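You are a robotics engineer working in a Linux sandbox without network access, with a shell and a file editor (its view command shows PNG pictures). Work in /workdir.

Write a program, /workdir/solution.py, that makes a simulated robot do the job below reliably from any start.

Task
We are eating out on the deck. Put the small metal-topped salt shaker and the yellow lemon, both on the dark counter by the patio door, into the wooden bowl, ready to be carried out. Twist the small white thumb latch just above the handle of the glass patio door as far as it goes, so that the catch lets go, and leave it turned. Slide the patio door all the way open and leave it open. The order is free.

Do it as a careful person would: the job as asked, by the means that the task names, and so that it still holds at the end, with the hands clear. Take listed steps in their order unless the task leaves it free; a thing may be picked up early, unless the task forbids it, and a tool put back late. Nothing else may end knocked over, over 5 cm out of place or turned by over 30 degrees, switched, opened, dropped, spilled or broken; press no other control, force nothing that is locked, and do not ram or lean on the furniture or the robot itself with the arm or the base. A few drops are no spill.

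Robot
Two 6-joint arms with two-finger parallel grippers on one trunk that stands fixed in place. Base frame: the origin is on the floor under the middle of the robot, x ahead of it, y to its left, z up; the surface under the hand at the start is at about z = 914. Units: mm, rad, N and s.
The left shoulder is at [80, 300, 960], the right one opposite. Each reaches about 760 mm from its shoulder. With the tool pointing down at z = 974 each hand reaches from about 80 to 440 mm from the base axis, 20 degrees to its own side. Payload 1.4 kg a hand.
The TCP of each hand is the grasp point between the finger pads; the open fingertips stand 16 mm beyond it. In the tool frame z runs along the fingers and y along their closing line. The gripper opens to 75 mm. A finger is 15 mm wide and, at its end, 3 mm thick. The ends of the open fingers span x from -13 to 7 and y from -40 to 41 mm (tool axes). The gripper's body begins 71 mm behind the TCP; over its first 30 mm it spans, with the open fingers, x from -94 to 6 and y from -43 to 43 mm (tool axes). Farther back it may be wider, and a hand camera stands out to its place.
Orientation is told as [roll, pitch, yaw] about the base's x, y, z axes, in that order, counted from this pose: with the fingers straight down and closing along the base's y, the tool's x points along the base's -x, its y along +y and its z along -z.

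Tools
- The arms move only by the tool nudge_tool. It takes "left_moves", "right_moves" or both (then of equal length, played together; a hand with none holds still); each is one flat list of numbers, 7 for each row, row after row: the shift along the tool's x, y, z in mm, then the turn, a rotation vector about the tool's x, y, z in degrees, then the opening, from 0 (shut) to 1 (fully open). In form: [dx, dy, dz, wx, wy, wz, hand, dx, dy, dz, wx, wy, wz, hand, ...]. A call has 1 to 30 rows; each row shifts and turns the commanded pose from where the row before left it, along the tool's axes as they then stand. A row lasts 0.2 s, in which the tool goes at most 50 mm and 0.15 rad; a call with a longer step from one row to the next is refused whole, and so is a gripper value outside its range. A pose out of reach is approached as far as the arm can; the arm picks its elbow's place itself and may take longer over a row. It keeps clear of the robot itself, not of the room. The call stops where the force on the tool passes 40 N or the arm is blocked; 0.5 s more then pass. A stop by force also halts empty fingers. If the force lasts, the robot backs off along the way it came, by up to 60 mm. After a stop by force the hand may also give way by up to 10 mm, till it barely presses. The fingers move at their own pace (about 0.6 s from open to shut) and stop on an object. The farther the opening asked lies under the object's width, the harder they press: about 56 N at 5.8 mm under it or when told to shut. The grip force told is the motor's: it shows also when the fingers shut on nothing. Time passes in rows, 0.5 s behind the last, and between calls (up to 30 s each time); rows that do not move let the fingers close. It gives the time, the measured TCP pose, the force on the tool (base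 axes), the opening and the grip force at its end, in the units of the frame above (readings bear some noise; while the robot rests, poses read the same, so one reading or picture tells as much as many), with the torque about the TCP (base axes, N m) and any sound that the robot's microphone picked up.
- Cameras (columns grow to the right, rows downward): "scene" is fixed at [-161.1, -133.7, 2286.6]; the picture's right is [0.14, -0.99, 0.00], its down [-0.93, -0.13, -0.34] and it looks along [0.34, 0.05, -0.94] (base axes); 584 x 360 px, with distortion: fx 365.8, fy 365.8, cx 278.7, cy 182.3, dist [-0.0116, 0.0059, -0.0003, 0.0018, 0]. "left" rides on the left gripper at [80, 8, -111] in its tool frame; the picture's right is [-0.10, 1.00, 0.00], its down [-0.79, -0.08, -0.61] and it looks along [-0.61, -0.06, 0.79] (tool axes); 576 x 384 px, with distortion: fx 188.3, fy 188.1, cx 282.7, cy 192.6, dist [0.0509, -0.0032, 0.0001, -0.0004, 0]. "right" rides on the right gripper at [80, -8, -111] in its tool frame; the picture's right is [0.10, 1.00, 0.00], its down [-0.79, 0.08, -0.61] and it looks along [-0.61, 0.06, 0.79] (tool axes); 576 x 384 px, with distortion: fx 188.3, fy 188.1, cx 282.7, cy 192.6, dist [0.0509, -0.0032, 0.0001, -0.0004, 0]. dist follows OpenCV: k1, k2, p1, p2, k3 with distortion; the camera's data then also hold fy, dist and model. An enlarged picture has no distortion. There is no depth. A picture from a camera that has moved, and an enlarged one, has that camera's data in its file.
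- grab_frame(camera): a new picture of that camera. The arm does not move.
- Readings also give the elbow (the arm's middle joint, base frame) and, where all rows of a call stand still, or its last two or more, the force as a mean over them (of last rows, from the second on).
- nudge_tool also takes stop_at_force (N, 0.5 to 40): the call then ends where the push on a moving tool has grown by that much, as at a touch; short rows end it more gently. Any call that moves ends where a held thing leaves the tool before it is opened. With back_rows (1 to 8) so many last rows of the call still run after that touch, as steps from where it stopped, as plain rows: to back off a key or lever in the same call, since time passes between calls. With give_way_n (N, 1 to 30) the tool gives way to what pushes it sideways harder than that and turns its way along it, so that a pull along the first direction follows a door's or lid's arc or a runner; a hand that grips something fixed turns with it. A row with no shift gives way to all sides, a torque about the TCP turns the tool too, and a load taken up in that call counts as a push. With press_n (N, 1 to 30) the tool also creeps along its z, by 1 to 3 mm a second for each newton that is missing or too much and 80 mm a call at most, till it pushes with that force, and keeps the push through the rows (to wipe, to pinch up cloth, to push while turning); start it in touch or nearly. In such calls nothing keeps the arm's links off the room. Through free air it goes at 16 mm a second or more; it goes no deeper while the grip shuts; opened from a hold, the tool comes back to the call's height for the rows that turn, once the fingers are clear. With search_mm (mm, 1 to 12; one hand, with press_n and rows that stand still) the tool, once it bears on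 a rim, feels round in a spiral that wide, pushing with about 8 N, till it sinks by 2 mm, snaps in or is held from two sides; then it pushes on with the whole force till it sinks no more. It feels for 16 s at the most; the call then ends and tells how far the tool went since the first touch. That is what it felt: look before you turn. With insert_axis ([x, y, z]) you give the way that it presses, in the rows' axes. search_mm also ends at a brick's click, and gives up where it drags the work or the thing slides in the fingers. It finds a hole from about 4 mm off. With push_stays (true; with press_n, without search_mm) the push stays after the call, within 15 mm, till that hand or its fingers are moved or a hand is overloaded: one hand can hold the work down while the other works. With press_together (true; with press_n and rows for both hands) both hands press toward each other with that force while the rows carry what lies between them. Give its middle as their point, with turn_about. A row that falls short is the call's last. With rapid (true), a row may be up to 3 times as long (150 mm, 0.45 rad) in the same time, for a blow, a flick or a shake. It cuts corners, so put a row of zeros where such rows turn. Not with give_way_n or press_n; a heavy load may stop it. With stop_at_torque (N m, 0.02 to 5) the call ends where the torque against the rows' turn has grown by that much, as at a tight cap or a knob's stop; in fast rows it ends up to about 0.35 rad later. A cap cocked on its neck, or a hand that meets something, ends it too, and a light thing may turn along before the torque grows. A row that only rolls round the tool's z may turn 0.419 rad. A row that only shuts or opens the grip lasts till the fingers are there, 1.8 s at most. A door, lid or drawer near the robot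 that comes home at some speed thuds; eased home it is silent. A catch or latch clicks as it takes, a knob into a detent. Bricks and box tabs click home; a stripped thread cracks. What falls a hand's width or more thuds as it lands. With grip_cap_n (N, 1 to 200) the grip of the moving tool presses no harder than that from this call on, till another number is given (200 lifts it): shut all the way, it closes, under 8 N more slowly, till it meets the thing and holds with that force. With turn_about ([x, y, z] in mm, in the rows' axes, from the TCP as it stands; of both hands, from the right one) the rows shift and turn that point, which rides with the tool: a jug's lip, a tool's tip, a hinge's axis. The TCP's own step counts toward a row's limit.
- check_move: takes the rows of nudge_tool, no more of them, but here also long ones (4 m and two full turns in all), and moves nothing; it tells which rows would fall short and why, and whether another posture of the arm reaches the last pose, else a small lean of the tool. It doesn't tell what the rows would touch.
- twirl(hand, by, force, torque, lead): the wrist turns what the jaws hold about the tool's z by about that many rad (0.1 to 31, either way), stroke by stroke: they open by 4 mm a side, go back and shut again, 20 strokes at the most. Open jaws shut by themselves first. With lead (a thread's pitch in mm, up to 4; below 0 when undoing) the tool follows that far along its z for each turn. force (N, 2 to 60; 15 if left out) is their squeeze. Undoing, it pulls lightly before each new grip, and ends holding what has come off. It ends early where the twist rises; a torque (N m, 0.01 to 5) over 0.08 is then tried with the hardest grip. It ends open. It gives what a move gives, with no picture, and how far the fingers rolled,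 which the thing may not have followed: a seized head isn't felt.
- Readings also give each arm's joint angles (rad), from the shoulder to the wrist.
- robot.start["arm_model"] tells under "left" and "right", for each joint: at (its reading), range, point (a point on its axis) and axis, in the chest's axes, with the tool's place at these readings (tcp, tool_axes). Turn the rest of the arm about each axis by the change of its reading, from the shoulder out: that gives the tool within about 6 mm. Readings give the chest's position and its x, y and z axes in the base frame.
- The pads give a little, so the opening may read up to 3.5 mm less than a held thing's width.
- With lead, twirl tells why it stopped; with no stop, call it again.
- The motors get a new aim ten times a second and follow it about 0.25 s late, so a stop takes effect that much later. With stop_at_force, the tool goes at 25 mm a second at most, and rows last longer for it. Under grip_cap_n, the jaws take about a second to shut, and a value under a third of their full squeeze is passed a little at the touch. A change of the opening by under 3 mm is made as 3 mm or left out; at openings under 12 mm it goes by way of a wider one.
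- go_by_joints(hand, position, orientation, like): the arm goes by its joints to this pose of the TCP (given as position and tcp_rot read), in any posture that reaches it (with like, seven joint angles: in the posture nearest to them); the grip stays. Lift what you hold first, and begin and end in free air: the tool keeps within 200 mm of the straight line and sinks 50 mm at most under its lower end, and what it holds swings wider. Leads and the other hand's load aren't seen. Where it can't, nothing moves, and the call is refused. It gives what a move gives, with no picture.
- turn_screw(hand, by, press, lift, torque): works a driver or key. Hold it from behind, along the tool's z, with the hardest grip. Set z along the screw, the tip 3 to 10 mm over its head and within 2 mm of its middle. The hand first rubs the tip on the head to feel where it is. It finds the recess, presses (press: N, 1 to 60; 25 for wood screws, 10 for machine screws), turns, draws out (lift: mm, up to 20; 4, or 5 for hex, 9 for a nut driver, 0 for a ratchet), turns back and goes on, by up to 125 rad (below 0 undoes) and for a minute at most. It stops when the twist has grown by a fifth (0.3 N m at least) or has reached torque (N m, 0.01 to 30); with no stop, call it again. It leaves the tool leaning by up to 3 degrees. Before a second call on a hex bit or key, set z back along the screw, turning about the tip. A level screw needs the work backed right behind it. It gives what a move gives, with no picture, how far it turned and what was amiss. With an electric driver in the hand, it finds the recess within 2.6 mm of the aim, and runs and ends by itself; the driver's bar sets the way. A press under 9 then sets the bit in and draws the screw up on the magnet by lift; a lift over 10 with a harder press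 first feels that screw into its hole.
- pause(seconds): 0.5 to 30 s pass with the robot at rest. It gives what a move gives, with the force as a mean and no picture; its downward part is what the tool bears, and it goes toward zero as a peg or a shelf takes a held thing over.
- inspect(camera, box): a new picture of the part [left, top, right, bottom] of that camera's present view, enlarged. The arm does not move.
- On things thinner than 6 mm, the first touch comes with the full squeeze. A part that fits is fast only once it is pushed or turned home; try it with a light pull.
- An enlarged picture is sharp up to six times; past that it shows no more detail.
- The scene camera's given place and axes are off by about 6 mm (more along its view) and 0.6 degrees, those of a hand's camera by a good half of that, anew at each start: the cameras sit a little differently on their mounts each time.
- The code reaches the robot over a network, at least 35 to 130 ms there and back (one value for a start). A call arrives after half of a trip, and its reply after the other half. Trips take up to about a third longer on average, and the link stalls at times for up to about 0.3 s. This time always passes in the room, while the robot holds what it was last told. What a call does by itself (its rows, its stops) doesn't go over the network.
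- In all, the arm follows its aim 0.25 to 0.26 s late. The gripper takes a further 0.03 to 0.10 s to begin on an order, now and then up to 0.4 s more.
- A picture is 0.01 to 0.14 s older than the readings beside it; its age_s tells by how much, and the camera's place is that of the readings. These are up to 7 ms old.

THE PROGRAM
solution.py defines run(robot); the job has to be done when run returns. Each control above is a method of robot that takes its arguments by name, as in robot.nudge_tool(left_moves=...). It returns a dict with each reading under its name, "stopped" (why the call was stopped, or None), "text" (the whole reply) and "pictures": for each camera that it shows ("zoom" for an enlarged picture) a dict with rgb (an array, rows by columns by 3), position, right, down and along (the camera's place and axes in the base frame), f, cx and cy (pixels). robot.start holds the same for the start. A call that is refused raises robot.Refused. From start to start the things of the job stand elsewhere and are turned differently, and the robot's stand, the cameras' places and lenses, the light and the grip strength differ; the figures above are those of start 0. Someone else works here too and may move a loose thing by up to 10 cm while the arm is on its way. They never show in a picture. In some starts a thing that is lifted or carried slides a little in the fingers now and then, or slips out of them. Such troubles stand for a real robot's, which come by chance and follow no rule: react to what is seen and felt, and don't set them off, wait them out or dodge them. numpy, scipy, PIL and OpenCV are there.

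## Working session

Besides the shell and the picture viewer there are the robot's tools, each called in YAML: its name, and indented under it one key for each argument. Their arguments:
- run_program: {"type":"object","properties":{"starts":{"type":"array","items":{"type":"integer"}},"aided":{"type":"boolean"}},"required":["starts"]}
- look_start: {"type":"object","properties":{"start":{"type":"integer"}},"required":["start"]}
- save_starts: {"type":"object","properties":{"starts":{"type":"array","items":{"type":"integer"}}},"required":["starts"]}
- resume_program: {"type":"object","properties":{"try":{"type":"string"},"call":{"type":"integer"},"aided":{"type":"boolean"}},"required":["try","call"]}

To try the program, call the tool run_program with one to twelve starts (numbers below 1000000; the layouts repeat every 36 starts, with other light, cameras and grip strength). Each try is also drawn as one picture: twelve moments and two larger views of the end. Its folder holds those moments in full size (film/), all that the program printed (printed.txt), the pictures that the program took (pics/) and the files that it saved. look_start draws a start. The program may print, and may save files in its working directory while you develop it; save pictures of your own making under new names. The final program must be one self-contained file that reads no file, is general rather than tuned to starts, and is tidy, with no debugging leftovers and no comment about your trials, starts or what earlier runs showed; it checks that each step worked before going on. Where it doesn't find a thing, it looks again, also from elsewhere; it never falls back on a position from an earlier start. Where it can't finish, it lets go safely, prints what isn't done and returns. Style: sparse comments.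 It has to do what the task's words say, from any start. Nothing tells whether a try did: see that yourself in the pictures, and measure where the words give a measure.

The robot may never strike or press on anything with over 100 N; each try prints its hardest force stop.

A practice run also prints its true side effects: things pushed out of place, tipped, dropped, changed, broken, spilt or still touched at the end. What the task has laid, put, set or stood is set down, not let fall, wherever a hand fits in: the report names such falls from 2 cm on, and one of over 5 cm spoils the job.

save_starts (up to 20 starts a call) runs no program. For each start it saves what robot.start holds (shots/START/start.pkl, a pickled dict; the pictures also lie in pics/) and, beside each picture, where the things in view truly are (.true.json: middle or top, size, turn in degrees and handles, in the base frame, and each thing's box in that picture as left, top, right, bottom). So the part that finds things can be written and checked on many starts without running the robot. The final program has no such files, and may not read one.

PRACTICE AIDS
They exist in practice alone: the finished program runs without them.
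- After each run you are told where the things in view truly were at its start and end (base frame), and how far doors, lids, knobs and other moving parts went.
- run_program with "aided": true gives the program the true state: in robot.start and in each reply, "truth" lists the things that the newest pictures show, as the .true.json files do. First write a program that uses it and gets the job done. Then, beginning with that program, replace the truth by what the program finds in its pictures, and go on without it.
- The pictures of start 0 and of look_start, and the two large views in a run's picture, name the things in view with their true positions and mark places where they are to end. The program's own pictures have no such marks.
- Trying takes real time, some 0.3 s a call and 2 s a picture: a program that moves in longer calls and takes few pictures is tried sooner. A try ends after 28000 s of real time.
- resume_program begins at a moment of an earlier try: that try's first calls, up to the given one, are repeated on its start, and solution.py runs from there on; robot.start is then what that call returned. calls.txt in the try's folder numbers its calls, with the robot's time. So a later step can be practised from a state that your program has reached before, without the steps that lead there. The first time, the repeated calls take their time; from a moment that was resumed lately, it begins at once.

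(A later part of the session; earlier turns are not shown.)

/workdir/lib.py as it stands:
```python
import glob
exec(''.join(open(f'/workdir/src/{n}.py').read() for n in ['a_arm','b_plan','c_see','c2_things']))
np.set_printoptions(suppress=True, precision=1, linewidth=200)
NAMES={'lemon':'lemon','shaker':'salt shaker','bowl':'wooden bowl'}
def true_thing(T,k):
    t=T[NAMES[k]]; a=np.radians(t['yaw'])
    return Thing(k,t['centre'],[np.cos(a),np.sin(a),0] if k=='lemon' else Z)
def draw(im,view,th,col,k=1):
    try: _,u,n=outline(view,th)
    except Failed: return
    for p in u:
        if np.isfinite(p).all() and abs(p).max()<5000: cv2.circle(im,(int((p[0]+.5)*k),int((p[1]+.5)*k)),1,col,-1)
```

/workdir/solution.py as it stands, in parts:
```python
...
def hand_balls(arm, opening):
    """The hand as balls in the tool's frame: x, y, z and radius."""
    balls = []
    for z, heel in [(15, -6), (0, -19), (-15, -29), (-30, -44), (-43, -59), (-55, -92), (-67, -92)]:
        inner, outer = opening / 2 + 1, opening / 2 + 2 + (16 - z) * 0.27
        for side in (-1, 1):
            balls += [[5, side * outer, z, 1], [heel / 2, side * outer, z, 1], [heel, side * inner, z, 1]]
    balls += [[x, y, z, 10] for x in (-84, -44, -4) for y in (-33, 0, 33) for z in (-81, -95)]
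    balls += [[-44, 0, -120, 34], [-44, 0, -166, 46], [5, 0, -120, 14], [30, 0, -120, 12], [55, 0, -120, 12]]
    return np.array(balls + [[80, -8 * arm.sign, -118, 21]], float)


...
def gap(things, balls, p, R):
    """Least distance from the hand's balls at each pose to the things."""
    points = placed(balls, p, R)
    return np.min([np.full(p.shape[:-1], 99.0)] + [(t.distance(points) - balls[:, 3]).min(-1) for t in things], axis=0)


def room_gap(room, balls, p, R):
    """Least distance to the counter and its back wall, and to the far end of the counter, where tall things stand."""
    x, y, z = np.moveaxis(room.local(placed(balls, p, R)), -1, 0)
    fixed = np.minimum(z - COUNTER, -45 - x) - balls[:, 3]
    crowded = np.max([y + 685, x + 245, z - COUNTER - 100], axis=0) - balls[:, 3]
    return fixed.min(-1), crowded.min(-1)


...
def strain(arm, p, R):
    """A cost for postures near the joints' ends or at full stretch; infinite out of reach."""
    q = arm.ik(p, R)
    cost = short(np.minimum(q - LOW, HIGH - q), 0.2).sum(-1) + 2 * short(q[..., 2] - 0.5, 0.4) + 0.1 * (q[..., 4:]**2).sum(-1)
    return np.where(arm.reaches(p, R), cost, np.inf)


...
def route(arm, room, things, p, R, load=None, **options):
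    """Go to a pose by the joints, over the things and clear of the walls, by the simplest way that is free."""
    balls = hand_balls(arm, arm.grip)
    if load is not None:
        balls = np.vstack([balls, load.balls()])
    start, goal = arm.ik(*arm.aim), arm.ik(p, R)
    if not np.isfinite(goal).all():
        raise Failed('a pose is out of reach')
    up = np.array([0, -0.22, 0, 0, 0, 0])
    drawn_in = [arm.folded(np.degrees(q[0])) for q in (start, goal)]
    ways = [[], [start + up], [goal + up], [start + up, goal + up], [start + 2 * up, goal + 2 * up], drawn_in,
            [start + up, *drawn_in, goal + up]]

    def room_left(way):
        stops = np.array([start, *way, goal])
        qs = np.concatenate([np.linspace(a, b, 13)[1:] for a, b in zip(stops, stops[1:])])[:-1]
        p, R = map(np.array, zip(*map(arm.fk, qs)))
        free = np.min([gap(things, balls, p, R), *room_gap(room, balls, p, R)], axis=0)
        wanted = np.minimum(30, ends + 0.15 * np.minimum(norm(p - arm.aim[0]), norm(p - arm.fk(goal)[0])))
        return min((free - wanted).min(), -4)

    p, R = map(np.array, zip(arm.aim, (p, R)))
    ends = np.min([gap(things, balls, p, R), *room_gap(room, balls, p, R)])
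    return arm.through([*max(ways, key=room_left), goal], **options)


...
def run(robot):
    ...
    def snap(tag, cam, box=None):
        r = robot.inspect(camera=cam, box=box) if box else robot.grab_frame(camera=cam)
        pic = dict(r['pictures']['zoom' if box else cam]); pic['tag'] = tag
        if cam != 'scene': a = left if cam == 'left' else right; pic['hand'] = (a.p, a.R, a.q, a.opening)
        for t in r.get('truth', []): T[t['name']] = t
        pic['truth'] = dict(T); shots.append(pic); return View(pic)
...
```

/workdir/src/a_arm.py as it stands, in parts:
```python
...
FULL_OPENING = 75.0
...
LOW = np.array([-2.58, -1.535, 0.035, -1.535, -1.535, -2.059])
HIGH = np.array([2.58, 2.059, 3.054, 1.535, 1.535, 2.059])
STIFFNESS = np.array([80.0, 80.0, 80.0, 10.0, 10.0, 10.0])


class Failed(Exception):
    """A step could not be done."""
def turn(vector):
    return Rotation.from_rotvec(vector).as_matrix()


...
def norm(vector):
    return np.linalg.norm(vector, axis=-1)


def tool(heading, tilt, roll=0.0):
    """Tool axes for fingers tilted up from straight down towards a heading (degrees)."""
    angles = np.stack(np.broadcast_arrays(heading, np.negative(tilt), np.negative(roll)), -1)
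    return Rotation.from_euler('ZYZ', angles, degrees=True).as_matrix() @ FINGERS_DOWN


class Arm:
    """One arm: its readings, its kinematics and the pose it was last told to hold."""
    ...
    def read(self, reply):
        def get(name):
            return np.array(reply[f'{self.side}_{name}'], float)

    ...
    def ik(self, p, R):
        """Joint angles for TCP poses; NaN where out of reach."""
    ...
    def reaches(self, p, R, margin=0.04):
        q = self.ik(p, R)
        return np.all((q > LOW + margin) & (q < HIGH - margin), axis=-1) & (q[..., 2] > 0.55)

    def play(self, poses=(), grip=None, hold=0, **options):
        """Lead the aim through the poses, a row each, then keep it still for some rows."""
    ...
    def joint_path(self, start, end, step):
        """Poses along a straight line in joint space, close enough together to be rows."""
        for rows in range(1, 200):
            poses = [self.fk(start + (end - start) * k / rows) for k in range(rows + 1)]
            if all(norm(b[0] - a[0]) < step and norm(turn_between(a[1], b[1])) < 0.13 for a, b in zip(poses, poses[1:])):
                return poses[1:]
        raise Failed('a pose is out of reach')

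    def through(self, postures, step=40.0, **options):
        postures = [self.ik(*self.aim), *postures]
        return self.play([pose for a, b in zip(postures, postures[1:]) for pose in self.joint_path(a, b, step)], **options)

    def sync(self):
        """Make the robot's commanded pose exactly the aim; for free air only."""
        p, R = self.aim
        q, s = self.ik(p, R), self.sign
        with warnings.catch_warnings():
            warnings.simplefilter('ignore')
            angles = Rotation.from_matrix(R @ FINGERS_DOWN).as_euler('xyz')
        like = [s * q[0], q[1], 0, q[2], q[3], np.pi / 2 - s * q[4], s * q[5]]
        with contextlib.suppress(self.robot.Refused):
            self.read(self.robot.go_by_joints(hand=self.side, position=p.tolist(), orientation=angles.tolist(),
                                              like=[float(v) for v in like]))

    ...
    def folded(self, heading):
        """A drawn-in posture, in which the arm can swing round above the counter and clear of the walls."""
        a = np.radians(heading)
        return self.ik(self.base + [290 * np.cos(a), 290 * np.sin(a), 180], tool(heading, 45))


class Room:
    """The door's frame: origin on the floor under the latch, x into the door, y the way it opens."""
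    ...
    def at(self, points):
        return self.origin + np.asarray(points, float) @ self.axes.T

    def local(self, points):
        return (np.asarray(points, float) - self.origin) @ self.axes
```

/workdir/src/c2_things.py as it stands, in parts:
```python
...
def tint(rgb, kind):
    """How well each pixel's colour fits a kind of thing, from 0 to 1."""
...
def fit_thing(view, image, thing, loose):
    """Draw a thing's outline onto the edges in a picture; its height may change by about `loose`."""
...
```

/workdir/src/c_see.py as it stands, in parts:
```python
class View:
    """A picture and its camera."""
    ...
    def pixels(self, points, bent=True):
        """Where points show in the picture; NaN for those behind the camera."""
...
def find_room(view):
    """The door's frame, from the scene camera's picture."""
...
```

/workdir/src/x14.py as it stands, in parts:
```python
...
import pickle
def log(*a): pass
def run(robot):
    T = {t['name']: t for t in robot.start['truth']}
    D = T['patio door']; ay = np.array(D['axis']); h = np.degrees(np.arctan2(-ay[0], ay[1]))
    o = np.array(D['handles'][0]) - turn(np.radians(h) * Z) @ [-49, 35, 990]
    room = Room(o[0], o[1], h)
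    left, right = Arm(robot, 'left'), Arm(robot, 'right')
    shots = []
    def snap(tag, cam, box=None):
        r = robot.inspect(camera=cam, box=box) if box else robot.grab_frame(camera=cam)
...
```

```bash
cd /workdir; cp src/b_plan.py src/b_plan_old.py; cat > src/b_plan.py <<'E'


COUNTER = 914.0
BOWL_FLOOR, BOWL_RIM = 11.0, 111.0
BOWL_WALL = np.array([[0, 7], [36, 7], [53, 16], [66, 35], [85, 108.0]])
BALLS = {'lemon': [(-26, 16), (-11, 26), (0, 29), (11, 26), (26, 16)], 'shaker': [(-26, 21), (0, 21), (26, 18)]}


def hand_balls(arm, opening):
    """The hand as balls in the tool's frame: x, y, z and radius."""
    balls = []
    for z, heel in [(15, -6), (0, -19), (-15, -29), (-30, -44), (-43, -59), (-55, -92), (-67, -92)]:
        inner, outer = opening / 2 + 1, opening / 2 + 2 + (16 - z) * 0.27
        for side in (-1, 1):
            balls += [[5, side * outer, z, 1], [heel / 2, side * outer, z, 1], [heel, side * inner, z, 1]]
    balls += [[x, y, z, 10] for x in (-84, -44, -4) for y in (-33, 0, 33) for z in (-81, -95)]
    balls += [[-44, 0, -120, 34], [-44, 0, -166, 46], [5, 0, -120, 14], [30, 0, -120, 12], [55, 0, -120, 12]]
    return np.array(balls + [[80, -8 * arm.sign, -118, 22]], float)


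class Thing:
    """The lemon, the shaker or the bowl: its middle and its axis."""

    def __init__(self, kind, middle, axis):
        self.kind, self.middle, self.axis = kind, np.array(middle, float), np.array(axis, float)

    def upright(self):
        return self.axis[2] > 0.7

    def height(self):
        """How high its middle lies over what it rests on."""
        return {'lemon': 28.5, 'shaker': 44.0 if self.upright() else 20.0, 'bowl': BOWL_RIM / 2}[self.kind]

    def hold(self):
        return self.middle + 11 * Z * (self.kind == 'shaker' and self.upright())

    def balls(self):
        return np.array([[*(self.middle + at * self.axis), radius] for at, radius in BALLS[self.kind]])

    def distance(self, points):
        offset = points - self.middle
        if self.kind == 'bowl':
            spot = np.stack([norm(offset[..., :2]), offset[..., 2] + BOWL_RIM / 2], -1)[..., None, :] - BOWL_WALL[:-1]
            edges = np.diff(BOWL_WALL, axis=0)
            share = np.clip((spot * edges).sum(-1) / (edges**2).sum(-1), 0, 1)
            return norm(spot - share[..., None] * edges).min(-1) - 4
        balls = self.balls()
        return (norm(points[..., None, :] - balls[:, :3]) - balls[:, 3]).min(-1)


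def placed(balls, p, R):
    return p[..., None, :] + np.swapaxes(R @ balls[:, :3].T, -1, -2)


def gap(things, balls, p, R):
    """Least distance from the hand's balls at each pose to the things."""
    points = placed(balls, p, R)
    return np.min([np.full(p.shape[:-1], 99.0)] + [(t.distance(points) - balls[:, 3]).min(-1) for t in things], axis=0)


def room_gap(room, level, balls, p, R):
    """Least distance to the counter and its back wall, and to the far end of the counter, where tall things stand."""
    x, y, z = np.moveaxis(room.local(placed(balls, p, R)), -1, 0)
    fixed = np.minimum(z - level, -55 - x) - balls[:, 3]
    crowded = np.max([y + 685, x + 245, z - level - 100], axis=0) - balls[:, 3]
    return fixed.min(-1), crowded.min(-1)


def short(have, want):
    return np.maximum(1 - have / want, 0)**2


def strain(arm, p, R):
    """A cost for postures near the joints' ends or at full stretch; infinite out of reach."""
    q = arm.ik(p, R)
    cost = short(np.minimum(q - LOW, HIGH - q), 0.2).sum(-1) + 2 * short(q[..., 2] - 0.5, 0.4) + 0.1 * (q[..., 4:]**2).sum(-1)
    return np.where(arm.reaches(p, R), cost, np.inf)


def within_reach(arm, p, R):
    """The poses, with the fingers tilted outward as far as it takes to reach them."""
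    pivot = np.cross(p - arm.base, Z)
    pivot /= norm(pivot)[..., None]
    for _ in range(20):
        R = turn(0.04 * pivot * ~arm.reaches(p, R, 0.07)[..., None]) @ R
    return p, R


def drawn_back(arm, p, R, distance):
    """The poses from which the hand comes in to these, half from behind and half from above."""
    way = Z - R[..., 2]
    return within_reach(arm, p + distance * way / norm(way)[..., None], R)


def tools(arm, point, tilts, rolls):
    heading = np.degrees(np.arctan2(point[1] - arm.base[1], point[0] - arm.base[0]))
    return tool(*[angles.ravel() for angles in np.meshgrid(heading + np.arange(-96, 97, 8.0), tilts, rolls)])


def best(cost, keep, *arrays):
    order = np.argsort(cost)[:keep]
    order = order[np.isfinite(cost[order])]
    if not len(order):
        raise Failed('it is out of reach')
    return [array[order] for array in (cost, *arrays)]


def plan_grasp(arm, room, thing, others, like=None):
    """The best pose to grip a thing across its axis, and its cost."""
    R = tools(arm, thing.middle, np.arange(8, 73, 4.0), np.arange(-180, 180, 6.0))
    skew, slope = np.degrees(np.arcsin(np.clip(abs(R[:, :, 1] @ np.array([thing.axis, Z]).T), 0, 1))).T
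    lean = np.degrees(np.arctan2(R[:, 2, 0], -R[:, 2, 2]))
    cost = (skew / (14 if thing.kind == 'lemon' else 5))**2 + (slope / 25)**2 + ((lean + 30) / 25)**2
    if like is not None:
        cost += 8 * (3 - (R * like).sum((1, 2)))
    cost, R = best(np.where(skew < 42, cost, np.inf), 40000, R)
    R, cost, back = np.tile(R, (2, 1, 1)), np.r_[cost, cost + 0.7], np.repeat([0, 7], len(cost))
    p = thing.hold() + 4 * R[:, :, 0] - back[:, None] * R[:, :, 2]
    cost, p, R = best(cost + strain(arm, p, R), 1200, p, R)
    balls = hand_balls(arm, FULL_OPENING)
    way = [(p, R), drawn_back(arm, p, R, 35), drawn_back(arm, p, R, 70)]
    fixed, crowded = room_gap(room, thing.middle[2] - thing.height(), balls, p, R)
    cost += 12 * short(fixed, 9) + np.minimum(4 * short(crowded, 10), 6) + 0.3 * strain(arm, *way[-1])
    cost += 20 * short(np.min([gap(others, balls, *pose) for pose in way], axis=0), 24)
    cost, p, R = best(cost, 1, p, R)
    return p[0], R[0], cost[0]


def plan_release(arm, load, opening, bowl, inside):
    """The way down into the bowl for a load, given in the tool's frame: the TCP's places, and the tool's axes."""
    floor = bowl.middle + (BOWL_FLOOR - BOWL_RIM / 2) * Z
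    standing = load.kind == 'shaker' and (arm.R @ load.axis)[2] > 0.6
    R = tools(arm, bowl.middle, np.arange(0, 65, 4.0), np.arange(-90, 91, 6.0))
    slope = np.degrees(np.arcsin(np.clip(R[:, 2] @ load.axis, -1, 1)))
    cost = ((90 - slope) / 4)**2 if standing else (slope / 25)**2
    cost, R = best(cost + strain(arm, floor + 45 * Z + 0 * R[:, 0], R), 150 if standing else 500, R)
    beside = np.cross(inside[0].axis if inside and not inside[0].upright() else R @ load.axis + 1e-6 * X, Z) + 0 * R[:, 0]
    beside /= norm(beside)[:, None]
    ways = []
    for side in (beside, -beside):
        if standing and inside:
            # Down along the wall, so that the shaker's foot rolls the lemon aside instead of landing on it.
            clear = np.clip(side @ (inside[0].middle - floor) + 55, 18, 44)
            steps = [np.minimum(out, clear)[:, None] * side + (44 + up) * Z for out, up in ((44, 50), (36, 26), (26, 10), (19, 0))]
            ways.append((steps, (clear / 20)**2))
        elif standing:
            ways.append(([20 * side + (44 + up) * Z for up in (50, 26, 10, 0)], 0))
        else:
            rest = Thing(load.kind, floor, X).height()
            for out, lift in ((0, 0), (8, 0), (15, 0), (22, 3), (15, 10), (30, 12), (38, 24)):
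                steps = [out * side + (rest + lift + up) * Z for up in (50, 26, 10, 0)]
                squeeze = short(gap([bowl, *inside], load.balls(), floor + steps[-1] - R @ load.middle, R) + 10, 6)
                ways.append((steps, (lift / 6)**2 + 8 * squeeze - 0.2 * min(out, 22)))
    places = np.concatenate([floor + np.stack(steps, 1) - (R @ load.middle)[:, None] for steps, _ in ways])
    cost, R = np.concatenate([cost + extra for _, extra in ways]), np.tile(R, (len(ways), 1, 1))
    cost, places, R = best(cost + strain(arm, places[:, -1], R), 2500, places, R)
    hand = hand_balls(arm, opening + 10)
    free = np.minimum(gap([bowl, *inside], hand, places[:, -1], R), gap([bowl], hand, *within_reach(arm, places[:, 0], R)))
    cost, places, R = best(cost + 20 * short(free, 12), 1, places, R)
    log('release', cost, free[np.argmin(abs(free - free))])
    return places[0], R[0]


def route(arm, room, things, p, R, load=None):
    """Go to a pose by the joints, over the things and clear of the walls, by the simplest way that is free."""
    def free(p, R):
        return np.min([gap(things, balls, p, R), *room_gap(room, COUNTER, balls, p, R)], axis=0)

    def room_left(way):
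        stops = np.array([start, *way, goal])
        qs = np.concatenate([np.linspace(a, b, 13)[1:] for a, b in zip(stops, stops[1:])])[:-1]
        ps, Rs = map(np.array, zip(*map(arm.fk, qs)))
        wanted = np.minimum(free(*arm.aim) + 0.15 * norm(ps - arm.aim[0]), free(p, R) + 0.15 * norm(ps - p))
        return min((free(ps, Rs) - np.minimum(wanted, 35)).min(), -5)

    balls = np.vstack([hand_balls(arm, arm.opening), *([load.balls()] if load else [])])
    start, goal = arm.ik(*arm.aim), arm.ik(p, R)
    if not np.isfinite(goal).all():
        raise Failed('a pose is out of reach')
    drawn_in = [arm.folded(np.degrees(q[0])) for q in (start, goal)]
    ways = [[], [start + UP], [goal + UP], [start + UP, goal + UP], [start + 2 * UP, goal + 2 * UP], [start + UP, *drawn_in, goal + UP]]
    return arm.through([*max(ways, key=room_left), goal])
E
python3 - <<'E'
s=open('/workdir/src/a_arm.py').read()
s=s.replace("STIFFNESS = np.array([80.0, 80.0, 80.0, 10.0, 10.0, 10.0])\n","STIFFNESS = np.array([80.0, 80.0, 80.0, 10.0, 10.0, 10.0])\nUP = np.array([0, -0.22, 0, 0, 0, 0])\n")
open('/workdir/src/a_arm.py','w').write(s)
s=open('/workdir/src/b_plan.py').read()
s=s.replace("    log('release', cost, free[np.argmin(abs(free - free))])\n","")
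open('/workdir/src/b_plan.py','w').write(s)
s=open('/workdir/lib.py').read()
s+='''
def log(*a): pass
class Rb: pass
def setup(s):
    import data
    d,T=data.load(s); rb=Rb(); rb.start=d; arm=Arm(rb,'right'); Rm,o=data.room(T); room=Room(o[0],o[1],np.degrees(np.arctan2(Rm[1,0],Rm[0,0])))
    return arm,room,{k:true_thing(T,k) for k in NAMES}
LAYOUTS=[0,1,2,3,4,5,8,9,10,11,12,13,14,17,18,19,21,22,24,25,26,27,28,29,30,31,33,35,52]
'''
open('/workdir/lib.py','w').write(s)
E
cat > t2.py <<'E'
from lib import *
import time
def ang(arm,p,R):
    z=R[:,2]; o=p-arm.base
    return f"t{np.degrees(np.arccos(-z[2])):2.0f} h{(np.degrees(np.arctan2(z[1],z[0])-np.arctan2(o[1],o[0]))+180)%360-180:3.0f} sl{np.degrees(np.arcsin(R[2,1])):3.0f}"
def desc(arm,room,t,others,p,R,cost):
    b=hand_balls(arm,75); rg=room_gap(room,914,b,p,R)
    return f"c{cost:5.1f} skew{np.degrees(np.arcsin(abs(R[:,1]@t.axis))):3.0f} {ang(arm,p,R)} fl{rg[0]:3.0f} cr{rg[1]:4.0f} gap{gap(others,b,p,R):3.0f}"
if __name__=='__main__':
  for s in LAYOUTS:
    arm,room,th=setup(s); t0=time.time(); out=f'{s:2d}'; inside=[]
    for n,w in (('lemon',57),('shaker',38)):
        o=[v for k,v in th.items() if k!=n]
        p,R,c=plan_grasp(arm,room,th[n],o); out+=' | '+desc(arm,room,th[n],o,p,R,c)[:200 if n=='lemon' else 22]
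        load=Thing(n,R.T@(th[n].middle-p),R.T@th[n].axis); arm.R=R
        ps,R=plan_release(arm,load,w,th['bowl'],inside); m=ps[-1]+R@load.middle; a=R@load.axis
        hb=hand_balls(arm,w+10)
        out+=f" > {ang(arm,ps[-1],R)} off{norm((m-th['bowl'].middle)[:2]):2.0f} z{m[2]:.0f} pitch{np.degrees(np.arcsin(a[2])):3.0f} gaps"+''.join(f"{gap([th['bowl'],*inside],hb,*within_reach(arm,q,R)):3.0f}" for q in ps[[0,-1]])
        a=a*[1,1,0]; th[n]=Thing(n,m,a/norm(a)); inside=[th[n]]
    print(out, '%.1fs'%(time.time()-t0))
E
python3 t2.py
```

```text
 0 | c  6.4 skew  1 t40 h 24 sl  0 fl 10 cr  -8 gap 46 > t40 h 13 sl 19 off22 z957 pitch -4 gaps 13 -0 | c  0.0 skew  0 t28 h   > t24 h-86 sl -0 off19 z970 pitch 86 gaps 26 12 0.5s
 1 | c  1.0 skew 13 t32 h  0 sl  0 fl 10 cr  20 gap 23 > t28 h  7 sl  6 off 8 z954 pitch  6 gaps 24  6 | c  0.0 skew  0 t28 h   > t28 h-86 sl  3 off19 z970 pitch 87 gaps 16  1 0.5s
 2 | c  4.4 skew  4 t56 h-41 sl 15 fl  5 cr  36 gap 24 > t64 h 19 sl 51 off22 z957 pitch  3 gaps -3 -8 | c  0.0 skew  0 t32 h   > t36 h 70 sl  0 off19 z970 pitch 86 gaps 27  9 0.5s
 3 | c 12.4 skew 10 t52 h-41 sl 19 fl  3 cr  40 gap 20 > t40 h  5 sl  4 off22 z957 pitch  7 gaps 11 -4 | c  0.0 skew  0 t32 h   > t32 h-78 sl  0 off19 z970 pitchnan gaps 24  8 0.5s
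 4 | c  2.5 skew 12 t32 h  0 sl-12 fl  7 cr   7 gap 25 > t24 h -7 sl -5 off 8 z954 pitch -4 gaps 27  9 | c  0.0 skew  0 t32 h   > t32 h 86 sl -3 off19 z970 pitch 87 gaps 15  2 0.5s
 5 | c  4.5 skew 22 t40 h -8 sl 11 fl  7 cr  10 gap 19 > t36 h 13 sl 14 off22 z957 pitch -5 gaps 16  4 | c  0.0 skew  0 t28 h   > t28 h 67 sl  0 off19 z970 pitch 90 gaps 25  9 0.5s
 8 | c  0.2 skew  1 t36 h-40 sl  0 fl 10 cr  23 gap 29 > t32 h-14 sl-12 off15 z954 pitch  6 gaps 18  1 | c  0.0 skew  0 t28 h   > t28 h 86 sl  0 off19 z970 pitch 90 gaps 22  8 0.5s
 9 | c  7.4 skew  6 t56 h 65 sl -5 fl  7 cr  36 gap 13 > t48 h -3 sl -9 off22 z957 pitch -8 gaps -1 -8 | c  0.0 skew  0 t32 h   > t36 h-78 sl  0 off19 z970 pitch 86 gaps 26  9 0.5s
10 | c  0.1 skew  3 t36 h-16 sl -0 fl 10 cr  10 gap 45 > t32 h 14 sl 12 off15 z954 pitch  5 gaps 18  2 | c  0.0 skew  0 t32 h   > t32 h-78 sl -0 off19 z970 pitch 90 gaps 20  7 0.5s
11 | c  0.9 skew  3 t52 h-40 sl  0 fl 11 cr  16 gap 30 > t48 h  5 sl 13 off22 z957 pitch  6 gaps 12 -6 | c  0.0 skew  0 t28 h   > t28 h-70 sl  3 off19 z970 pitch 87 gaps 24  8 0.5s
12 | c  5.6 skew  8 t32 h 41 sl-18 fl  4 cr  10 gap 30 > t20 h 15 sl  6 off 8 z954 pitch  4 gaps 27 11 | c  0.0 skew  0 t28 h   > t28 h-78 sl  0 off19 z970 pitchnan gaps 19  3 0.5s
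13 | c 10.1 skew 16 t32 h-24 sl-21 fl  3 cr  76 gap 17 > t20 h-15 sl -6 off 8 z954 pitch  1 gaps 28 12 | c  0.0 skew  0 t32 h   > t32 h 86 sl -3 off19 z970 pitch 87 gaps 15  1 0.5s
14 | c  6.6 skew 11 t24 h 41 sl-19 fl  4 cr  33 gap 22 > t20 h 15 sl  6 off 8 z954 pitch -1 gaps 28 11 | c  0.0 skew  0 t28 h   > t28 h 75 sl -3 off19 z970 pitch 87 gaps 14 -1 0.5s
17 | c 31.8 skew  7 t56 h 32 sl-24 fl -0 cr  66 gap  2 > t44 h 19 sl 20 off22 z957 pitch  6 gaps -2 -4 | c  0.2 skew  0 t40 h   > t40 h 70 sl -4 off19 z970 pitch 86 gaps 23  7 0.5s
18 | c 15.5 skew 22 t56 h 57 sl-15 fl  5 cr -33 gap 15 > t48 h -5 sl-13 off22 z957 pitch  7 gaps 16 -4 | c  0.0 skew  0 t28 h   > t28 h-67 sl  0 off19 z970 pitch 90 gaps 25  9 0.5s
19 | c 13.1 skew  1 t44 h-33 sl 16 fl  4 cr  57 gap  8 > t40 h 13 sl 19 off22 z957 pitch  5 gaps 16 -0 | c  0.0 skew  0 t32 h   > t32 h-78 sl -0 off19 z970 pitchnan gaps 24  8 0.5s
21 | c 32.7 skew 13 t40 h -8 sl-11 fl  7 cr   3 gap -1 > t36 h-13 sl-14 off22 z957 pitch -5 gaps 16  3 | c  0.6 skew  2 t20 h 4 > t20 h-75 sl  0 off19 z970 pitch 88 gaps 25 10 0.5s
22 | c  7.0 skew 29 t48 h-32 sl 13 fl  6 cr  37 gap 28 > t28 h-21 sl-14 off22 z957 pitch -6 gaps 16  2 | c  0.0 skew  0 t32 h   > t36 h 70 sl  0 off19 z970 pitch 86 gaps 26  9 0.5s
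24 | c 15.4 skew 20 t36 h-16 sl-17 fl  4 cr  14 gap 11 > t24 h -7 sl -5 off 8 z954 pitch -4 gaps 27 10 | c  0.0 skew  0 t28 h   > t28 h-67 sl  3 off19 z970 pitch 87 gaps 16 -0 0.5s
25 | c  3.7 skew 15 t44 h 49 sl-12 fl  7 cr  13 gap 45 > t32 h 21 sl 15 off22 z957 pitch  6 gaps 15  3 | c  0.0 skew  0 t32 h   > t36 h-62 sl  0 off19 z970 pitch 86 gaps 26  9 0.5s
26 | c  0.4 skew  2 t24 h-72 sl  0 fl 10 cr  22 gap 23 > t24 h -7 sl -5 off 8 z954 pitch -1 gaps 24  7 | c  0.0 skew  0 t32 h   > t32 h 85 sl -3 off19 z970 pitch 87 gaps 18  5 0.5s
27 | c  0.5 skew  6 t28 h-16 sl  3 fl  8 cr  14 gap 25 > t24 h  7 sl  5 off 8 z954 pitch  5 gaps 24  7 | c  0.0 skew  0 t28 h   > t28 h-86 sl  3 off19 z970 pitch 87 gaps 18  3 0.5s
28 | c  2.3 skew 16 t36 h 16 sl  4 fl 13 cr   8 gap 22 > t32 h 21 sl 15 off22 z957 pitch  4 gaps 15  3 | c  0.0 skew  0 t32 h   > t36 h-62 sl  0 off19 z970 pitch 86 gaps 26  9 0.5s
29 | c  1.5 skew  2 t40 h-48 sl  4 fl  7 cr  32 gap 22 > t40 h 13 sl 19 off22 z957 pitch -3 gaps 13  0 | c  0.0 skew  0 t32 h   > t32 h-78 sl  0 off19 z970 pitchnan gaps 25  8 0.5s
30 | c  1.7 skew  9 t44 h -8 sl  4 fl 12 cr   8 gap 23 > t44 h-13 sl-16 off22 z957 pitch  5 gaps 15 -3 | c  0.0 skew  0 t32 h   > t28 h-83 sl  0 off19 z970 pitch 86 gaps 23  9 0.5s
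31 | c  3.6 skew 12 t36 h 57 sl-14 fl  6 cr  13 gap 41 > t24 h  7 sl  5 off 8 z954 pitch  6 gaps 26  8 | c  0.0 skew  0 t32 h   > t32 h-78 sl  0 off19 z970 pitchnan gaps 19  5 0.5s
33 | c  2.0 skew  4 t48 h-41 sl  9 fl  9 cr  73 gap 30 > t40 h  6 sl  4 off15 z954 pitch -7 gaps 13 -3 | c  0.0 skew  0 t32 h   > t32 h-78 sl  0 off19 z970 pitchnan gaps 20  7 0.5s
35 | c  1.9 skew  2 t36 h  0 sl -4 fl 13 cr   5 gap 21 > t32 h 14 sl 12 off15 z954 pitch -7 gaps 21  4 | c  0.0 skew  0 t28 h   > t28 h-86 sl  3 off19 z970 pitch 87 gaps 22  9 0.5s
52 | c 11.4 skew 12 t52 h 57 sl-14 fl  6 cr -26 gap 19 > t60 h-35 sl-52 off22 z957 pitch -2 gaps -3 -5 | c  0.1 skew  0 t36 h   > t36 h-78 sl  0 off19 z970 pitch 90 gaps 24  9 0.5s/workdir/t2.py:18: RuntimeWarning: invalid value encountered in arcsin
  out+=f" > {ang(arm,ps[-1],R)} off{norm((m-th['bowl'].middle)[:2]):2.0f} z{m[2]:.0f} pitch{np.degrees(np.arcsin(a[2])):3.0f} gaps"+''.join(f"{gap([th['bowl'],*inside],hb,*within_reach(arm,q,R)):3.0f}" for q in ps[[0,-1]])
```

```bash
cd /workdir; python3 - <<'E'
s=open('/workdir/src/b_plan.py').read()
a=s.index('def plan_release'); b=s.index('def route')
s=s[:a]+'''def plan_release(arm, room, load, standing, bowl, inside):
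    """The way down into the bowl for a load that is given in the tool's frame: the TCP's places and the tool's axes."""
    floor = bowl.middle + (BOWL_FLOOR - BOWL_RIM / 2) * Z
    R = tools(arm, bowl.middle, np.arange(0, 65, 4.0), np.arange(-90, 91, 6.0))
    R = R if standing else R[::7]
    slope = np.degrees(np.arcsin(np.clip(R[:, 2] @ load.axis, -1, 1)))
    cost = ((90 - slope) / 4)**2 if standing else (slope / 22)**2
    cost, R = best(cost + strain(arm, floor + 45 * Z, R), 150 if standing else 600, R)
    lying = [thing.axis for thing in inside if not thing.upright()]
    beside = np.cross(np.broadcast_to(lying[0], (len(R), 3)), Z) if lying else R[:, :, 1] * [1, 1, 0]
    beside /= norm(beside)[:, None]
    ways = []
    for side in (beside, -beside):
        if standing:
            # Down along the wall, so that the shaker's foot rolls the lemon aside instead of landing on it.
            clear = np.clip(side @ (inside[0].middle - floor) + 55 if inside else 0 * cost, 19, 44)
            steps = [np.minimum(out, clear)[:, None] * side + (44 + up) * Z for out, up in ((44, 50), (36, 26), (26, 10), (19, 0))]
            ways.append((steps, (clear / 20)**2))
            continue
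        for out, lift in [(20, 4), (30, 12), (38, 24), (30, 36)] if inside else [(0, 0), (9, 0), (16, 0), (9, 8)]:
            steps = [out * side + (Thing(load.kind, floor, X).height() + lift + up) * Z for up in (50, 26, 10, 0)]
            squeeze = short(gap([bowl, *inside], load.balls(), floor + steps[-1] - R @ load.middle, R) + 12, 8)
            ways.append((steps, (lift / 6)**2 + 8 * squeeze - 0.15 * min(out, 20)))
    places = np.concatenate([floor + np.stack(steps, 1) - (R @ load.middle)[:, None] for steps, _ in ways])
    cost, R = np.concatenate([cost + extra for _, extra in ways]), np.tile(R, (len(ways), 1, 1))
    hand = hand_balls(arm, arm.opening + 10)
    free = np.minimum(gap([bowl, *inside], hand, places[:, -1], R), gap([bowl], hand, *within_reach(arm, places[:, 0], R)))
    crowded = room_gap(room, floor[2] - BOWL_FLOOR, hand, places[:, -1], R)[1]
    cost += 20 * short(free, 12) + np.minimum(3 * short(crowded, 10), 4) + strain(arm, places[:, -1], R)
    _, places, R = best(cost, 1, places, R)
    return places[0], R[0]


'''+s[b:]
open('/workdir/src/b_plan.py','w').write(s)
s=open('/workdir/t2.py').read()
s=s.replace("arm.R=R","arm.opening=w").replace("plan_release(arm,load,w,th","plan_release(arm,room,load,n=='shaker',th").replace("np.arcsin(a[2])","np.arcsin(a[2]*.99999)")
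open('/workdir/t2.py','w').write(s)
E
python3 t2.py | cut -c 1-3,56-
```

```text
 0 > t24 h -1 sl  7 off 9 z962 pitch-17 gaps 26 11 | c  0.0 skew  0 t28 h   > t28 h-86 sl  3 off19 z970 pitch 87 gaps 16 -0 0.8s
 1 > t24 h-39 sl -7 off 9 z962 pitch  7 gaps 26 11 | c  0.0 skew  0 t28 h   > t28 h 54 sl  0 off19 z970 pitch 90 gaps 18  3 0.5s
 2 > t28 h  7 sl  6 off 9 z962 pitch 28 gaps 27  8 | c  0.0 skew  0 t32 h   > t32 h-78 sl  3 off19 z970 pitch 87 gaps 19  4 0.5s
 3 > t24 h-39 sl -7 off 9 z954 pitch 21 gaps 26  9 | c  0.0 skew  0 t32 h   > t32 h 54 sl  0 off19 z970 pitch 90 gaps 18  6 0.5s
 4 > t20 h 47 sl  8 off 9 z954 pitch -7 gaps 26 11 | c  0.0 skew  0 t32 h   > t32 h-46 sl  3 off19 z970 pitch 87 gaps 19  6 0.6s
 5 > t20 h-23 sl -8 off 9 z954 pitch-11 gaps 26 11 | c  0.0 skew  0 t28 h   > t28 h 62 sl -3 off19 z970 pitch 87 gaps 19  4 0.5s
 8 > t24 h -1 sl  7 off 9 z962 pitch 13 gaps 26 11 | c  0.0 skew  0 t28 h   > t28 h-86 sl  3 off19 z970 pitch 87 gaps 16 -1 0.5s
 9 > t28 h-46 sl-14 off16 z954 pitch-29 gaps 20  6 | c  0.0 skew  0 t32 h   > t36 h 62 sl -0 off19 z970 pitch 86 gaps 20  9 0.6s
10 > t24 h -2 sl  7 off 9 z962 pitch 12 gaps 26 11 | c  0.0 skew  0 t32 h   > t32 h-86 sl  3 off19 z970 pitch 87 gaps 16  1 0.6s
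11 > t24 h  8 sl  0 off 0 z954 pitch 28 gaps 27  8 | c  0.0 skew  0 t28 h   > t28 h-70 sl  3 off19 z970 pitch 87 gaps 17 -4 0.6s
12 > t20 h 47 sl  8 off 9 z954 pitch  5 gaps 26 11 | c  0.0 skew  0 t28 h   > t28 h-62 sl -3 off19 z970 pitch 87 gaps 19  5 0.6s
13 > t20 h-23 sl -8 off 9 z954 pitch  2 gaps 26 11 | c  0.0 skew  0 t32 h   > t32 h 86 sl -3 off19 z970 pitch 87 gaps 15  3 0.6s
14 > t20 h-23 sl -8 off 9 z954 pitch  1 gaps 26 11 | c  0.0 skew  0 t28 h   > t28 h 78 sl  0 off19 z970 pitch 90 gaps 19  5 0.6s
17 > t24 h -1 sl  7 off 9 z954 pitch 25 gaps 26  9 | c  0.2 skew  0 t40 h   > t40 h-78 sl  4 off19 z970 pitch 86 gaps 14  4 0.6s
18 > t24 h -1 sl  7 off 9 z954 pitch 21 gaps 26  9 | c  0.0 skew  0 t28 h   > t28 h-78 sl  3 off19 z970 pitch 87 gaps 18  4 0.6s
19 > t24 h -1 sl  7 off 9 z954 pitch 18 gaps 26  9 | c  0.0 skew  0 t32 h   > t32 h 75 sl -3 off19 z970 pitch 87 gaps 12  0 0.6s
21 > t20 h 47 sl  8 off 9 z954 pitch-15 gaps 26 11 | c  0.6 skew  2 t20 h 4 > t20 h-63 sl -4 off19 z970 pitch 88 gaps 19  3 0.6s
22 > t20 h-23 sl -8 off 9 z954 pitch-14 gaps 26 11 | c  0.0 skew  0 t32 h   > t32 h 54 sl -3 off19 z970 pitch 87 gaps 18  6 0.6s
24 > t20 h 47 sl  8 off 9 z954 pitch -4 gaps 26 11 | c  0.0 skew  0 t28 h   > t28 h-47 sl -0 off19 z970 pitch 90 gaps 18  5 0.6s
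25 > t20 h-10 sl  8 off 9 z954 pitch 18 gaps 26 11 | c  0.0 skew  0 t32 h   > t32 h-86 sl  3 off19 z970 pitch 87 gaps 16  2 0.6s
26 > t20 h-23 sl -8 off 9 z962 pitch -6 gaps 26 11 | c  0.0 skew  0 t32 h   > t28 h 85 sl  0 off19 z970 pitch 86 gaps 18  4 0.6s
27 > t20 h-23 sl -8 off 9 z962 pitch  8 gaps 26 11 | c  0.0 skew  0 t28 h   > t28 h 86 sl  3 off19 z970 pitch 87 gaps 19  4 0.5s
28 > t20 h 47 sl  8 off 9 z954 pitch 15 gaps 26 11 | c  0.0 skew  0 t32 h   > t32 h-55 sl -3 off19 z970 pitch 87 gaps 17  6 0.5s
29 > t24 h -1 sl  7 off 9 z962 pitch-17 gaps 26 11 | c  0.0 skew  0 t32 h   > t32 h-86 sl  3 off19 z970 pitch 87 gaps 16  1 0.5s
30 > t24 h -1 sl  7 off 9 z954 pitch 20 gaps 26  9 | c  0.0 skew  0 t32 h   > t32 h-86 sl  3 off19 z970 pitch 87 gaps 18  6 0.6s
31 > t20 h 47 sl  8 off 9 z954 pitch 10 gaps 26 11 | c  0.0 skew  0 t32 h   > t32 h-46 sl  3 off19 z970 pitch 87 gaps 19  6 0.6s
33 > t24 h-23 sl -5 off 9 z962 pitch-23 gaps 27 10 | c  0.0 skew  0 t32 h   > t28 h 70 sl -0 off19 z970 pitch 86 gaps 19  5 0.6s
35 > t20 h-23 sl -8 off 9 z954 pitch-17 gaps 26 11 | c  0.0 skew  0 t28 h   > t28 h 78 sl -3 off19 z970 pitch 87 gaps 20  5 0.6s
52 > t28 h-46 sl-14 off16 z954 pitch-24 gaps 20  6 | c  0.1 skew  0 t36 h   > t36 h 62 sl -0 off19 z970 pitch 90 gaps 18  9 0.6s
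```

```bash
cd /workdir; python3 - <<'E'
s=open('/workdir/src/a_arm.py').read()
s=s.replace('''    def sync(self):''','''    def settle(self, p, R, tries=3, step=15.0):
        """Go to a nearby pose, aiming off by as much as friction and load keep the joints back."""
        goal = self.ik(p, R)
        if not np.isfinite(goal).all():
            raise Failed('a pose is out of reach')
        for _ in range(tries):
            lead = np.clip(self.ik(*self.aim) - self.q, -MOST_LEAD, MOST_LEAD)
            if not self.through([np.clip(goal + lead, LOW + 0.01, HIGH - 0.01)], step):
                return False
            log('  settle', self.R.T @ (self.p - p), (1000 * (self.ik(*self.aim) - self.q)).round(), (1000 * (goal - self.q)).round())
            if norm(self.p - p) < 2.5:
                break
        return True

    def view(self):
        return View(keep(self.robot.grab_frame(camera=self.side), self.side))

    def sync(self):''')
s=s.replace("UP = np","MOST_LEAD = np.array([0.04, 0.05, 0.05, 0.1, 0.1, 0.1])\nUP = np")
open('/workdir/src/a_arm.py','w').write(s)
s=open('/workdir/src/b_plan.py').read()
s=s.replace('''def route(''','''def plan_parking(arm, room, load, grasp, others):
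    """A pose to stand the load down on the counter, well away from the other things."""
    p, R = grasp
    middle = p + R @ load.middle
    spots = room.at([[x, y, middle[2]] for x in range(-560, -120, 20) for y in range(-640, -425, 20)])
    (x0, y0, _), (x, y, _) = middle - arm.base, (spots - arm.base).T
    R = turn((np.arctan2(y, x) - np.arctan2(y0, x0))[:, None] * Z) @ R
    p = spots - R @ load.middle
    cost = strain(arm, p, R) + norm(spots - middle) / 150 + 20 * short(gap(others, hand_balls(arm, FULL_OPENING), p, R), 30)
    cost += sum(30 * short(thing.distance(spots), 190 if thing.kind == 'lemon' else 70) for thing in others)
    _, p, R = best(cost, 1, p, R)
    return p[0], R[0]


def route(''')
open('/workdir/src/b_plan.py','w').write(s)
E
cat > src/c3_counter.py <<'E'


SURE = {'lemon': 0.8, 'shaker': 0.55, 'bowl': 0.6}
WIDTH = {'lemon': (46, 73), 'shaker': (28, 46)}
GENTLE_GRIP, HARD_GRIP = 22, 200
HOVER = COUNTER + 205


class Counter:
    """The right arm's work at the counter. The things are kept where that hand's camera sees them."""

    def __init__(self, robot, arm, room):
        self.robot, self.arm, self.room = robot, arm, room
        self.things, self.in_bowl = {}, set()
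        self.load = self.grasp = None
        self.width, self.upset = 0.0, False

    def others(self, kind):
        return [thing for thing in self.things.values() if thing.kind != kind]

    def check(self, went):
        """Raise unless the last move went through with the load still in the grip."""
        if self.load and self.arm.opening < self.width - 12:
            kind, self.load, self.upset = self.load.kind, None, True
            raise Failed(f'the {kind} slipped from the fingers')
        if not went:
            raise Failed(f'the hand was stopped: {self.arm.stopped}')

    def go(self, p, R):
        self.check(route(self.arm, self.room, self.things.values(), p, R, self.load))

    def rise(self):
        """Straight up, clear of everything on the counter."""
        arm = self.arm
        steps = np.arange(arm.p[2] + 25, HOVER + 10, 25)
        return arm.through([arm.ik(*within_reach(arm, np.r_[arm.p[:2], z], arm.R)) for z in steps], step=30)

    def hover(self, point):
        x, y, _ = point - self.arm.base
        place = point - np.array([x, y, 0]) / np.hypot(x, y) * np.interp(np.hypot(x, y), [420, 680], [50, 150])
        self.go(*within_reach(self.arm, np.r_[place[:2], HOVER], tool(np.degrees(np.arctan2(y, x)), 33)))

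    def overlook(self):
        """Find the things roughly with the scene camera, swinging the arm out of its way as needed."""
        arm, room = self.arm, self.room
        scene = View(self.robot.start['pictures']['scene'])
        corners = scene.pixels(room.at([[x, y, z] for x in (-640, -80) for y in (-370, -820) for z in (914, 1030)]))
        box = np.clip([np.nanmin(corners, 0), np.nanmax(corners, 0)], 0, scene.size).astype(int).ravel().tolist()
        guesses = [Thing(kind, room.at([-330, -580, COUNTER]), axis) for kind, axis in
                   [('bowl', Z), ('lemon', X), ('shaker', Z)] + [('shaker', X)] * self.upset if kind not in self.in_bowl]
        for guess in guesses:
            guess.middle[2] += guess.height()
        found = {}
        for heading in (10, -100, 35):
            self.check(arm.through([arm.folded(np.degrees(arm.q[0])), arm.folded(room.heading + heading)]))
            view = View(keep(self.robot.inspect(camera='scene', box=box), 'zoom'))
            for guess in guesses:
                found[guess.kind] = max(found.get(guess.kind, (guess, 0)), spot(view, room, guess, 500), key=lambda fit: fit[1])
            log('overlook', heading, [(k, t.middle.round(), t.axis.round(1), round(s, 2)) for k, (t, s) in found.items()])
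            if all(score > SURE[kind] + 0.1 for kind, (_, score) in found.items()):
                break
        self.things.update({kind: thing for kind, (thing, _) in found.items()})

    def glance(self, kind, within, carry_over=False):
        """Find a thing with the hand's camera, and any others in view; gives how far it is from where it was thought."""
        view, old = self.arm.view(), self.things[kind]
        new, score = spot(view, self.room, old, within, loose=40)
        log('glance', kind, new.middle, new.axis.round(2), f'{score:.2f}', new.middle - old.middle)
        if score < SURE[kind]:
            return view, np.inf
        self.things[kind] = new
        for other in self.others(kind):
            if other.kind not in self.in_bowl:
                other.middle[:2] += (new.middle - old.middle)[:2] * carry_over
                other.middle[2] = new.middle[2] - new.height() + other.height()
                seen, score = spot(view, self.room, other, 120, loose=3)
                log('   also', other.kind, seen.middle, f'{score:.2f}', seen.middle - other.middle)
                if score > SURE[other.kind] + 0.12:
                    self.things[other.kind] = seen
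        return view, norm(new.middle - old.middle)

    def seek(self, kind, carry_over=False):
        """Bring the hand over a thing and see it from there; if it isn't there, search the counter."""
        places = [self.room.at([x, y, COUNTER]) for x, y in ((-250, -450), (-250, -620), (-480, -650), (-480, -480))]
        for place in [None] + places:
            if place is not None:
                self.things[kind].middle[:2], carry_over = place[:2], False
            for _ in range(3):
                self.hover(self.things[kind].middle)
                view, moved = self.glance(kind, 220, carry_over)
                carry_over = False
                if moved < 55:
                    return view
                if moved == np.inf:
                    break
        raise Failed(f'the {kind} is nowhere to be seen')

    def look_into_bowl(self, carry_over=False):
        view, bowl = self.seek('bowl', carry_over), self.things['bowl']
        angles = np.linspace(0, 2 * np.pi, 24)
        rim = view.pixels(bowl.middle + np.c_[76 * np.cos(angles), 76 * np.sin(angles), np.full(24, BOWL_RIM / 2)])
        mouth = cv2.fillPoly(np.zeros(view.rgb.shape[:2]), [np.nan_to_num(rim).astype(np.int32)], 1)
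        for thing in self.others('bowl'):
            area = (mouth * (tint(view.rgb, thing.kind) > 0.5)).sum() * (norm(bowl.middle - view.position) / view.focal[0])**2
            log('in bowl', thing.kind, f'{area:.0f}')
            if area < 300:
                self.in_bowl.discard(thing.kind)
                continue
            self.in_bowl.add(thing.kind)
            thing.middle = bowl.middle + (BOWL_FLOOR - BOWL_RIM / 2 + thing.height()) * Z
            self.things[thing.kind], score = spot(view, self.room, thing, 70, loose=3)
            log('   lies', self.things[thing.kind].middle - bowl.middle, self.things[thing.kind].axis.round(2), f'{score:.2f}')
        return view

    def plan(self, kind, like=None, without=None):
        others = [thing for thing in self.others(kind) if thing.kind != without]
        return plan_grasp(self.arm, self.room, self.things[kind], others, like)

    def pick(self, kind):
        arm = self.arm
        p, R, cost = self.plan(kind)
        log('plan', kind, p, f'{cost:.1f}')
        self.go(*drawn_back(arm, p, R, 70))
        if self.glance(kind, 60)[1] > 30:
            raise Failed(f'the {kind} has moved')
        p, R, cost = self.plan(kind, like=R)
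        log('plan', kind, p, f'{cost:.1f}')
        offset = p - self.things[kind].hold()
        self.check(arm.settle(*drawn_back(arm, p, R, 70), tries=1) and arm.settle(*drawn_back(arm, p, R, 34)))
        if self.glance(kind, 40)[1] > 14:
            raise Failed(f'the {kind} has moved')
        p = self.things[kind].hold() + offset
        if abs((p - arm.p) @ arm.R[:, 1] - (p - drawn_back(arm, p, R, 34)[0]) @ R[:, 1]) > 2.5:
            self.check(arm.settle(*drawn_back(arm, p, R, 34)))
        self.check(arm.settle(p, R, tries=2))
        arm.view()
        arm.play(grip=0, hold=6, grip_cap_n=GENTLE_GRIP)
        log('gripped', arm.opening, arm.R.T @ (self.things[kind].middle - arm.p), arm.force)
        if not WIDTH[kind][0] < arm.opening < WIDTH[kind][1]:
            raise Failed(f'the {kind} is not well in the grip')
        thing = self.things.pop(kind)
        self.load = Thing(kind, arm.R.T @ (thing.middle - arm.p) * [1, 0, 1], arm.R.T @ thing.axis)
        self.grasp, self.width, self.standing = (arm.p, arm.R), arm.opening, thing.upright()
        self.spare = thing
        self.check(self.rise())

    def see_load(self, view):
        """Follow the load if it has slid in the fingers."""
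        arm, load = self.arm, self.load
        expected = Thing(load.kind, arm.p + arm.R @ load.middle, arm.R @ load.axis)
        seen, score = fit_thing(view, tint(view.rgb, load.kind), expected, loose=40)
        slid = arm.R.T @ (seen.middle - expected.middle)
        log('load', f'{score:.2f}', slid, arm.opening)
        if score > SURE[load.kind] and 5 < norm(slid) < 35:
            load.middle += slid * [1, 0, 1]

    def lower(self, places, R):
        """Take the load down through these places and let go of it at the last."""
        arm = self.arm
        self.go(*within_reach(arm, np.r_[places[0][:2], max(places[0][2] + 75, HOVER - 15)], R))
        self.check(arm.settle(*within_reach(arm, places[0] + 45 * Z, R), tries=2))
        for place in [*places[:-1], places[-1] - 2 * Z]:
            self.check(arm.settle(*within_reach(arm, place, R), tries=1, step=10))
        arm.view()
        log('down', arm.p - places[-1], arm.force, arm.opening)
        load, self.load = self.load, None
        self.things[load.kind] = Thing(load.kind, arm.p + arm.R @ load.middle, Z if self.standing else np.cross(R[:, 1], Z))
        self.things[load.kind].axis /= norm(self.things[load.kind].axis)
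        arm.play(grip=arm.opening + 12, hold=4)
        self.check(self.rise())
        arm.play(grip=FULL_OPENING, hold=1)

    def put_in_bowl(self):
        self.see_load(self.look_into_bowl())
        inside = [self.things[kind] for kind in self.in_bowl]
        self.lower(*plan_release(self.arm, self.room, self.load, self.standing, self.things['bowl'], inside))

    def step(self, afresh):
        """Do what is next; gives the things that are not yet seen in the bowl."""
        if self.load:
            self.put_in_bowl()
        elif afresh:
            self.overlook()
        self.look_into_bowl(carry_over=afresh)
        wanted = [kind for kind in ('lemon', 'shaker') if kind not in self.in_bowl]
        if wanted:
            kind = wanted[0]
            self.seek(kind)
            if len(wanted) == 2 and self.plan('lemon')[2] > self.plan('lemon', without='shaker')[2] + 7:
                self.seek('shaker')
                self.pick('shaker')
                p, R = plan_parking(self.arm, self.room, self.load, self.grasp, self.others('shaker'))
                self.lower([p + 25 * Z, p], R)
                self.seek(kind)
            self.pick(kind)
        return wanted

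    def fill_bowl(self):
        afresh = True
        for _ in range(12):
            try:
                if not self.step(afresh):
                    return
                afresh = False
            except Failed as trouble:
                print(f'Trying again: {trouble}.')
                log('TROUBLE', trouble)
                if not self.load:
                    self.arm.play(grip=FULL_OPENING, hold=3)
                self.rise()
                afresh = not self.load
        raise Failed('the bowl could not be filled')
E
cat > src/dbg.py <<'E'


import pickle
np.set_printoptions(suppress=True, precision=1, linewidth=200)
LOG, SHOTS, NOW = [], [], [0]
def log(*a): LOG.append(f'{NOW[0]:5.0f} ' + ' '.join(str(x) for x in a))
def keep(reply, cam):
    pic = dict(reply['pictures'][cam]); pic['tag'] = f'{len(SHOTS)} {cam}'; pic['truth'] = {t['name']: t for t in reply.get('truth', [])}
    SHOTS.append(pic); log('pic', pic['tag']); return pic
_read = Arm.read
def _timed(self, reply):
    _read(self, reply); NOW[0] = reply['t']
    if self.stopped: log('STOP', self.side, self.stopped[:90])
Arm.read = _timed
def run(robot):
    try: job(robot)
    finally:
        open('log.txt', 'w').write('\n'.join(LOG) + '\n'); pickle.dump(SHOTS, open('shots.pkl', 'wb'))
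        print('t', NOW[0], 'stops', sum('STOP' in l for l in LOG))
E
cat > src/x15.py <<'E'
def job(robot):
    room, score = find_room(View(robot.start['pictures']['scene']))
    log('room', room.origin, room.heading, score)
    right = Arm(robot, 'right')
    right.through([right.q + 1.5 * UP])
    Counter(robot, right, room).fill_bowl()
E
cat > mk.sh <<'E'
cd /workdir/src; cat a_arm.py b_plan.py c_see.py c2_things.py c3_counter.py d_door.py dbg.py $1.py > ../solution.py; python3 -m pyflakes ../solution.py 2>/dev/null; python3 -c "import ast;ast.parse(open('../solution.py').read())"
E
sh mk.sh x15; python3 - <<'E'
import pickle
d=pickle.load(open('/workdir/shots/0/start.pkl','rb')); print(d.keys(), d['pictures'].keys(), d['pictures']['scene'].keys())
E
```

```text
dict_keys(['stopped', 'text', 't', 'left_position', 'left_tcp_rot', 'left_ft_force', 'left_torque', 'left_opening', 'left_finger_force', 'left_joint angles', 'left_elbow', 'right_position', 'right_tcp_rot', 'right_ft_force', 'right_torque', 'right_opening', 'right_finger_force', 'right_joint angles', 'right_elbow', 'chest position', 'chest axes', 'pictures', 'arm_model']) dict_keys(['scene', 'right', 'left']) dict_keys(['position', 'right', 'down', 'along', 'f', 'cx', 'cy', 'fy', 'dist', 'model', 'age_s', 'rgb'])
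```

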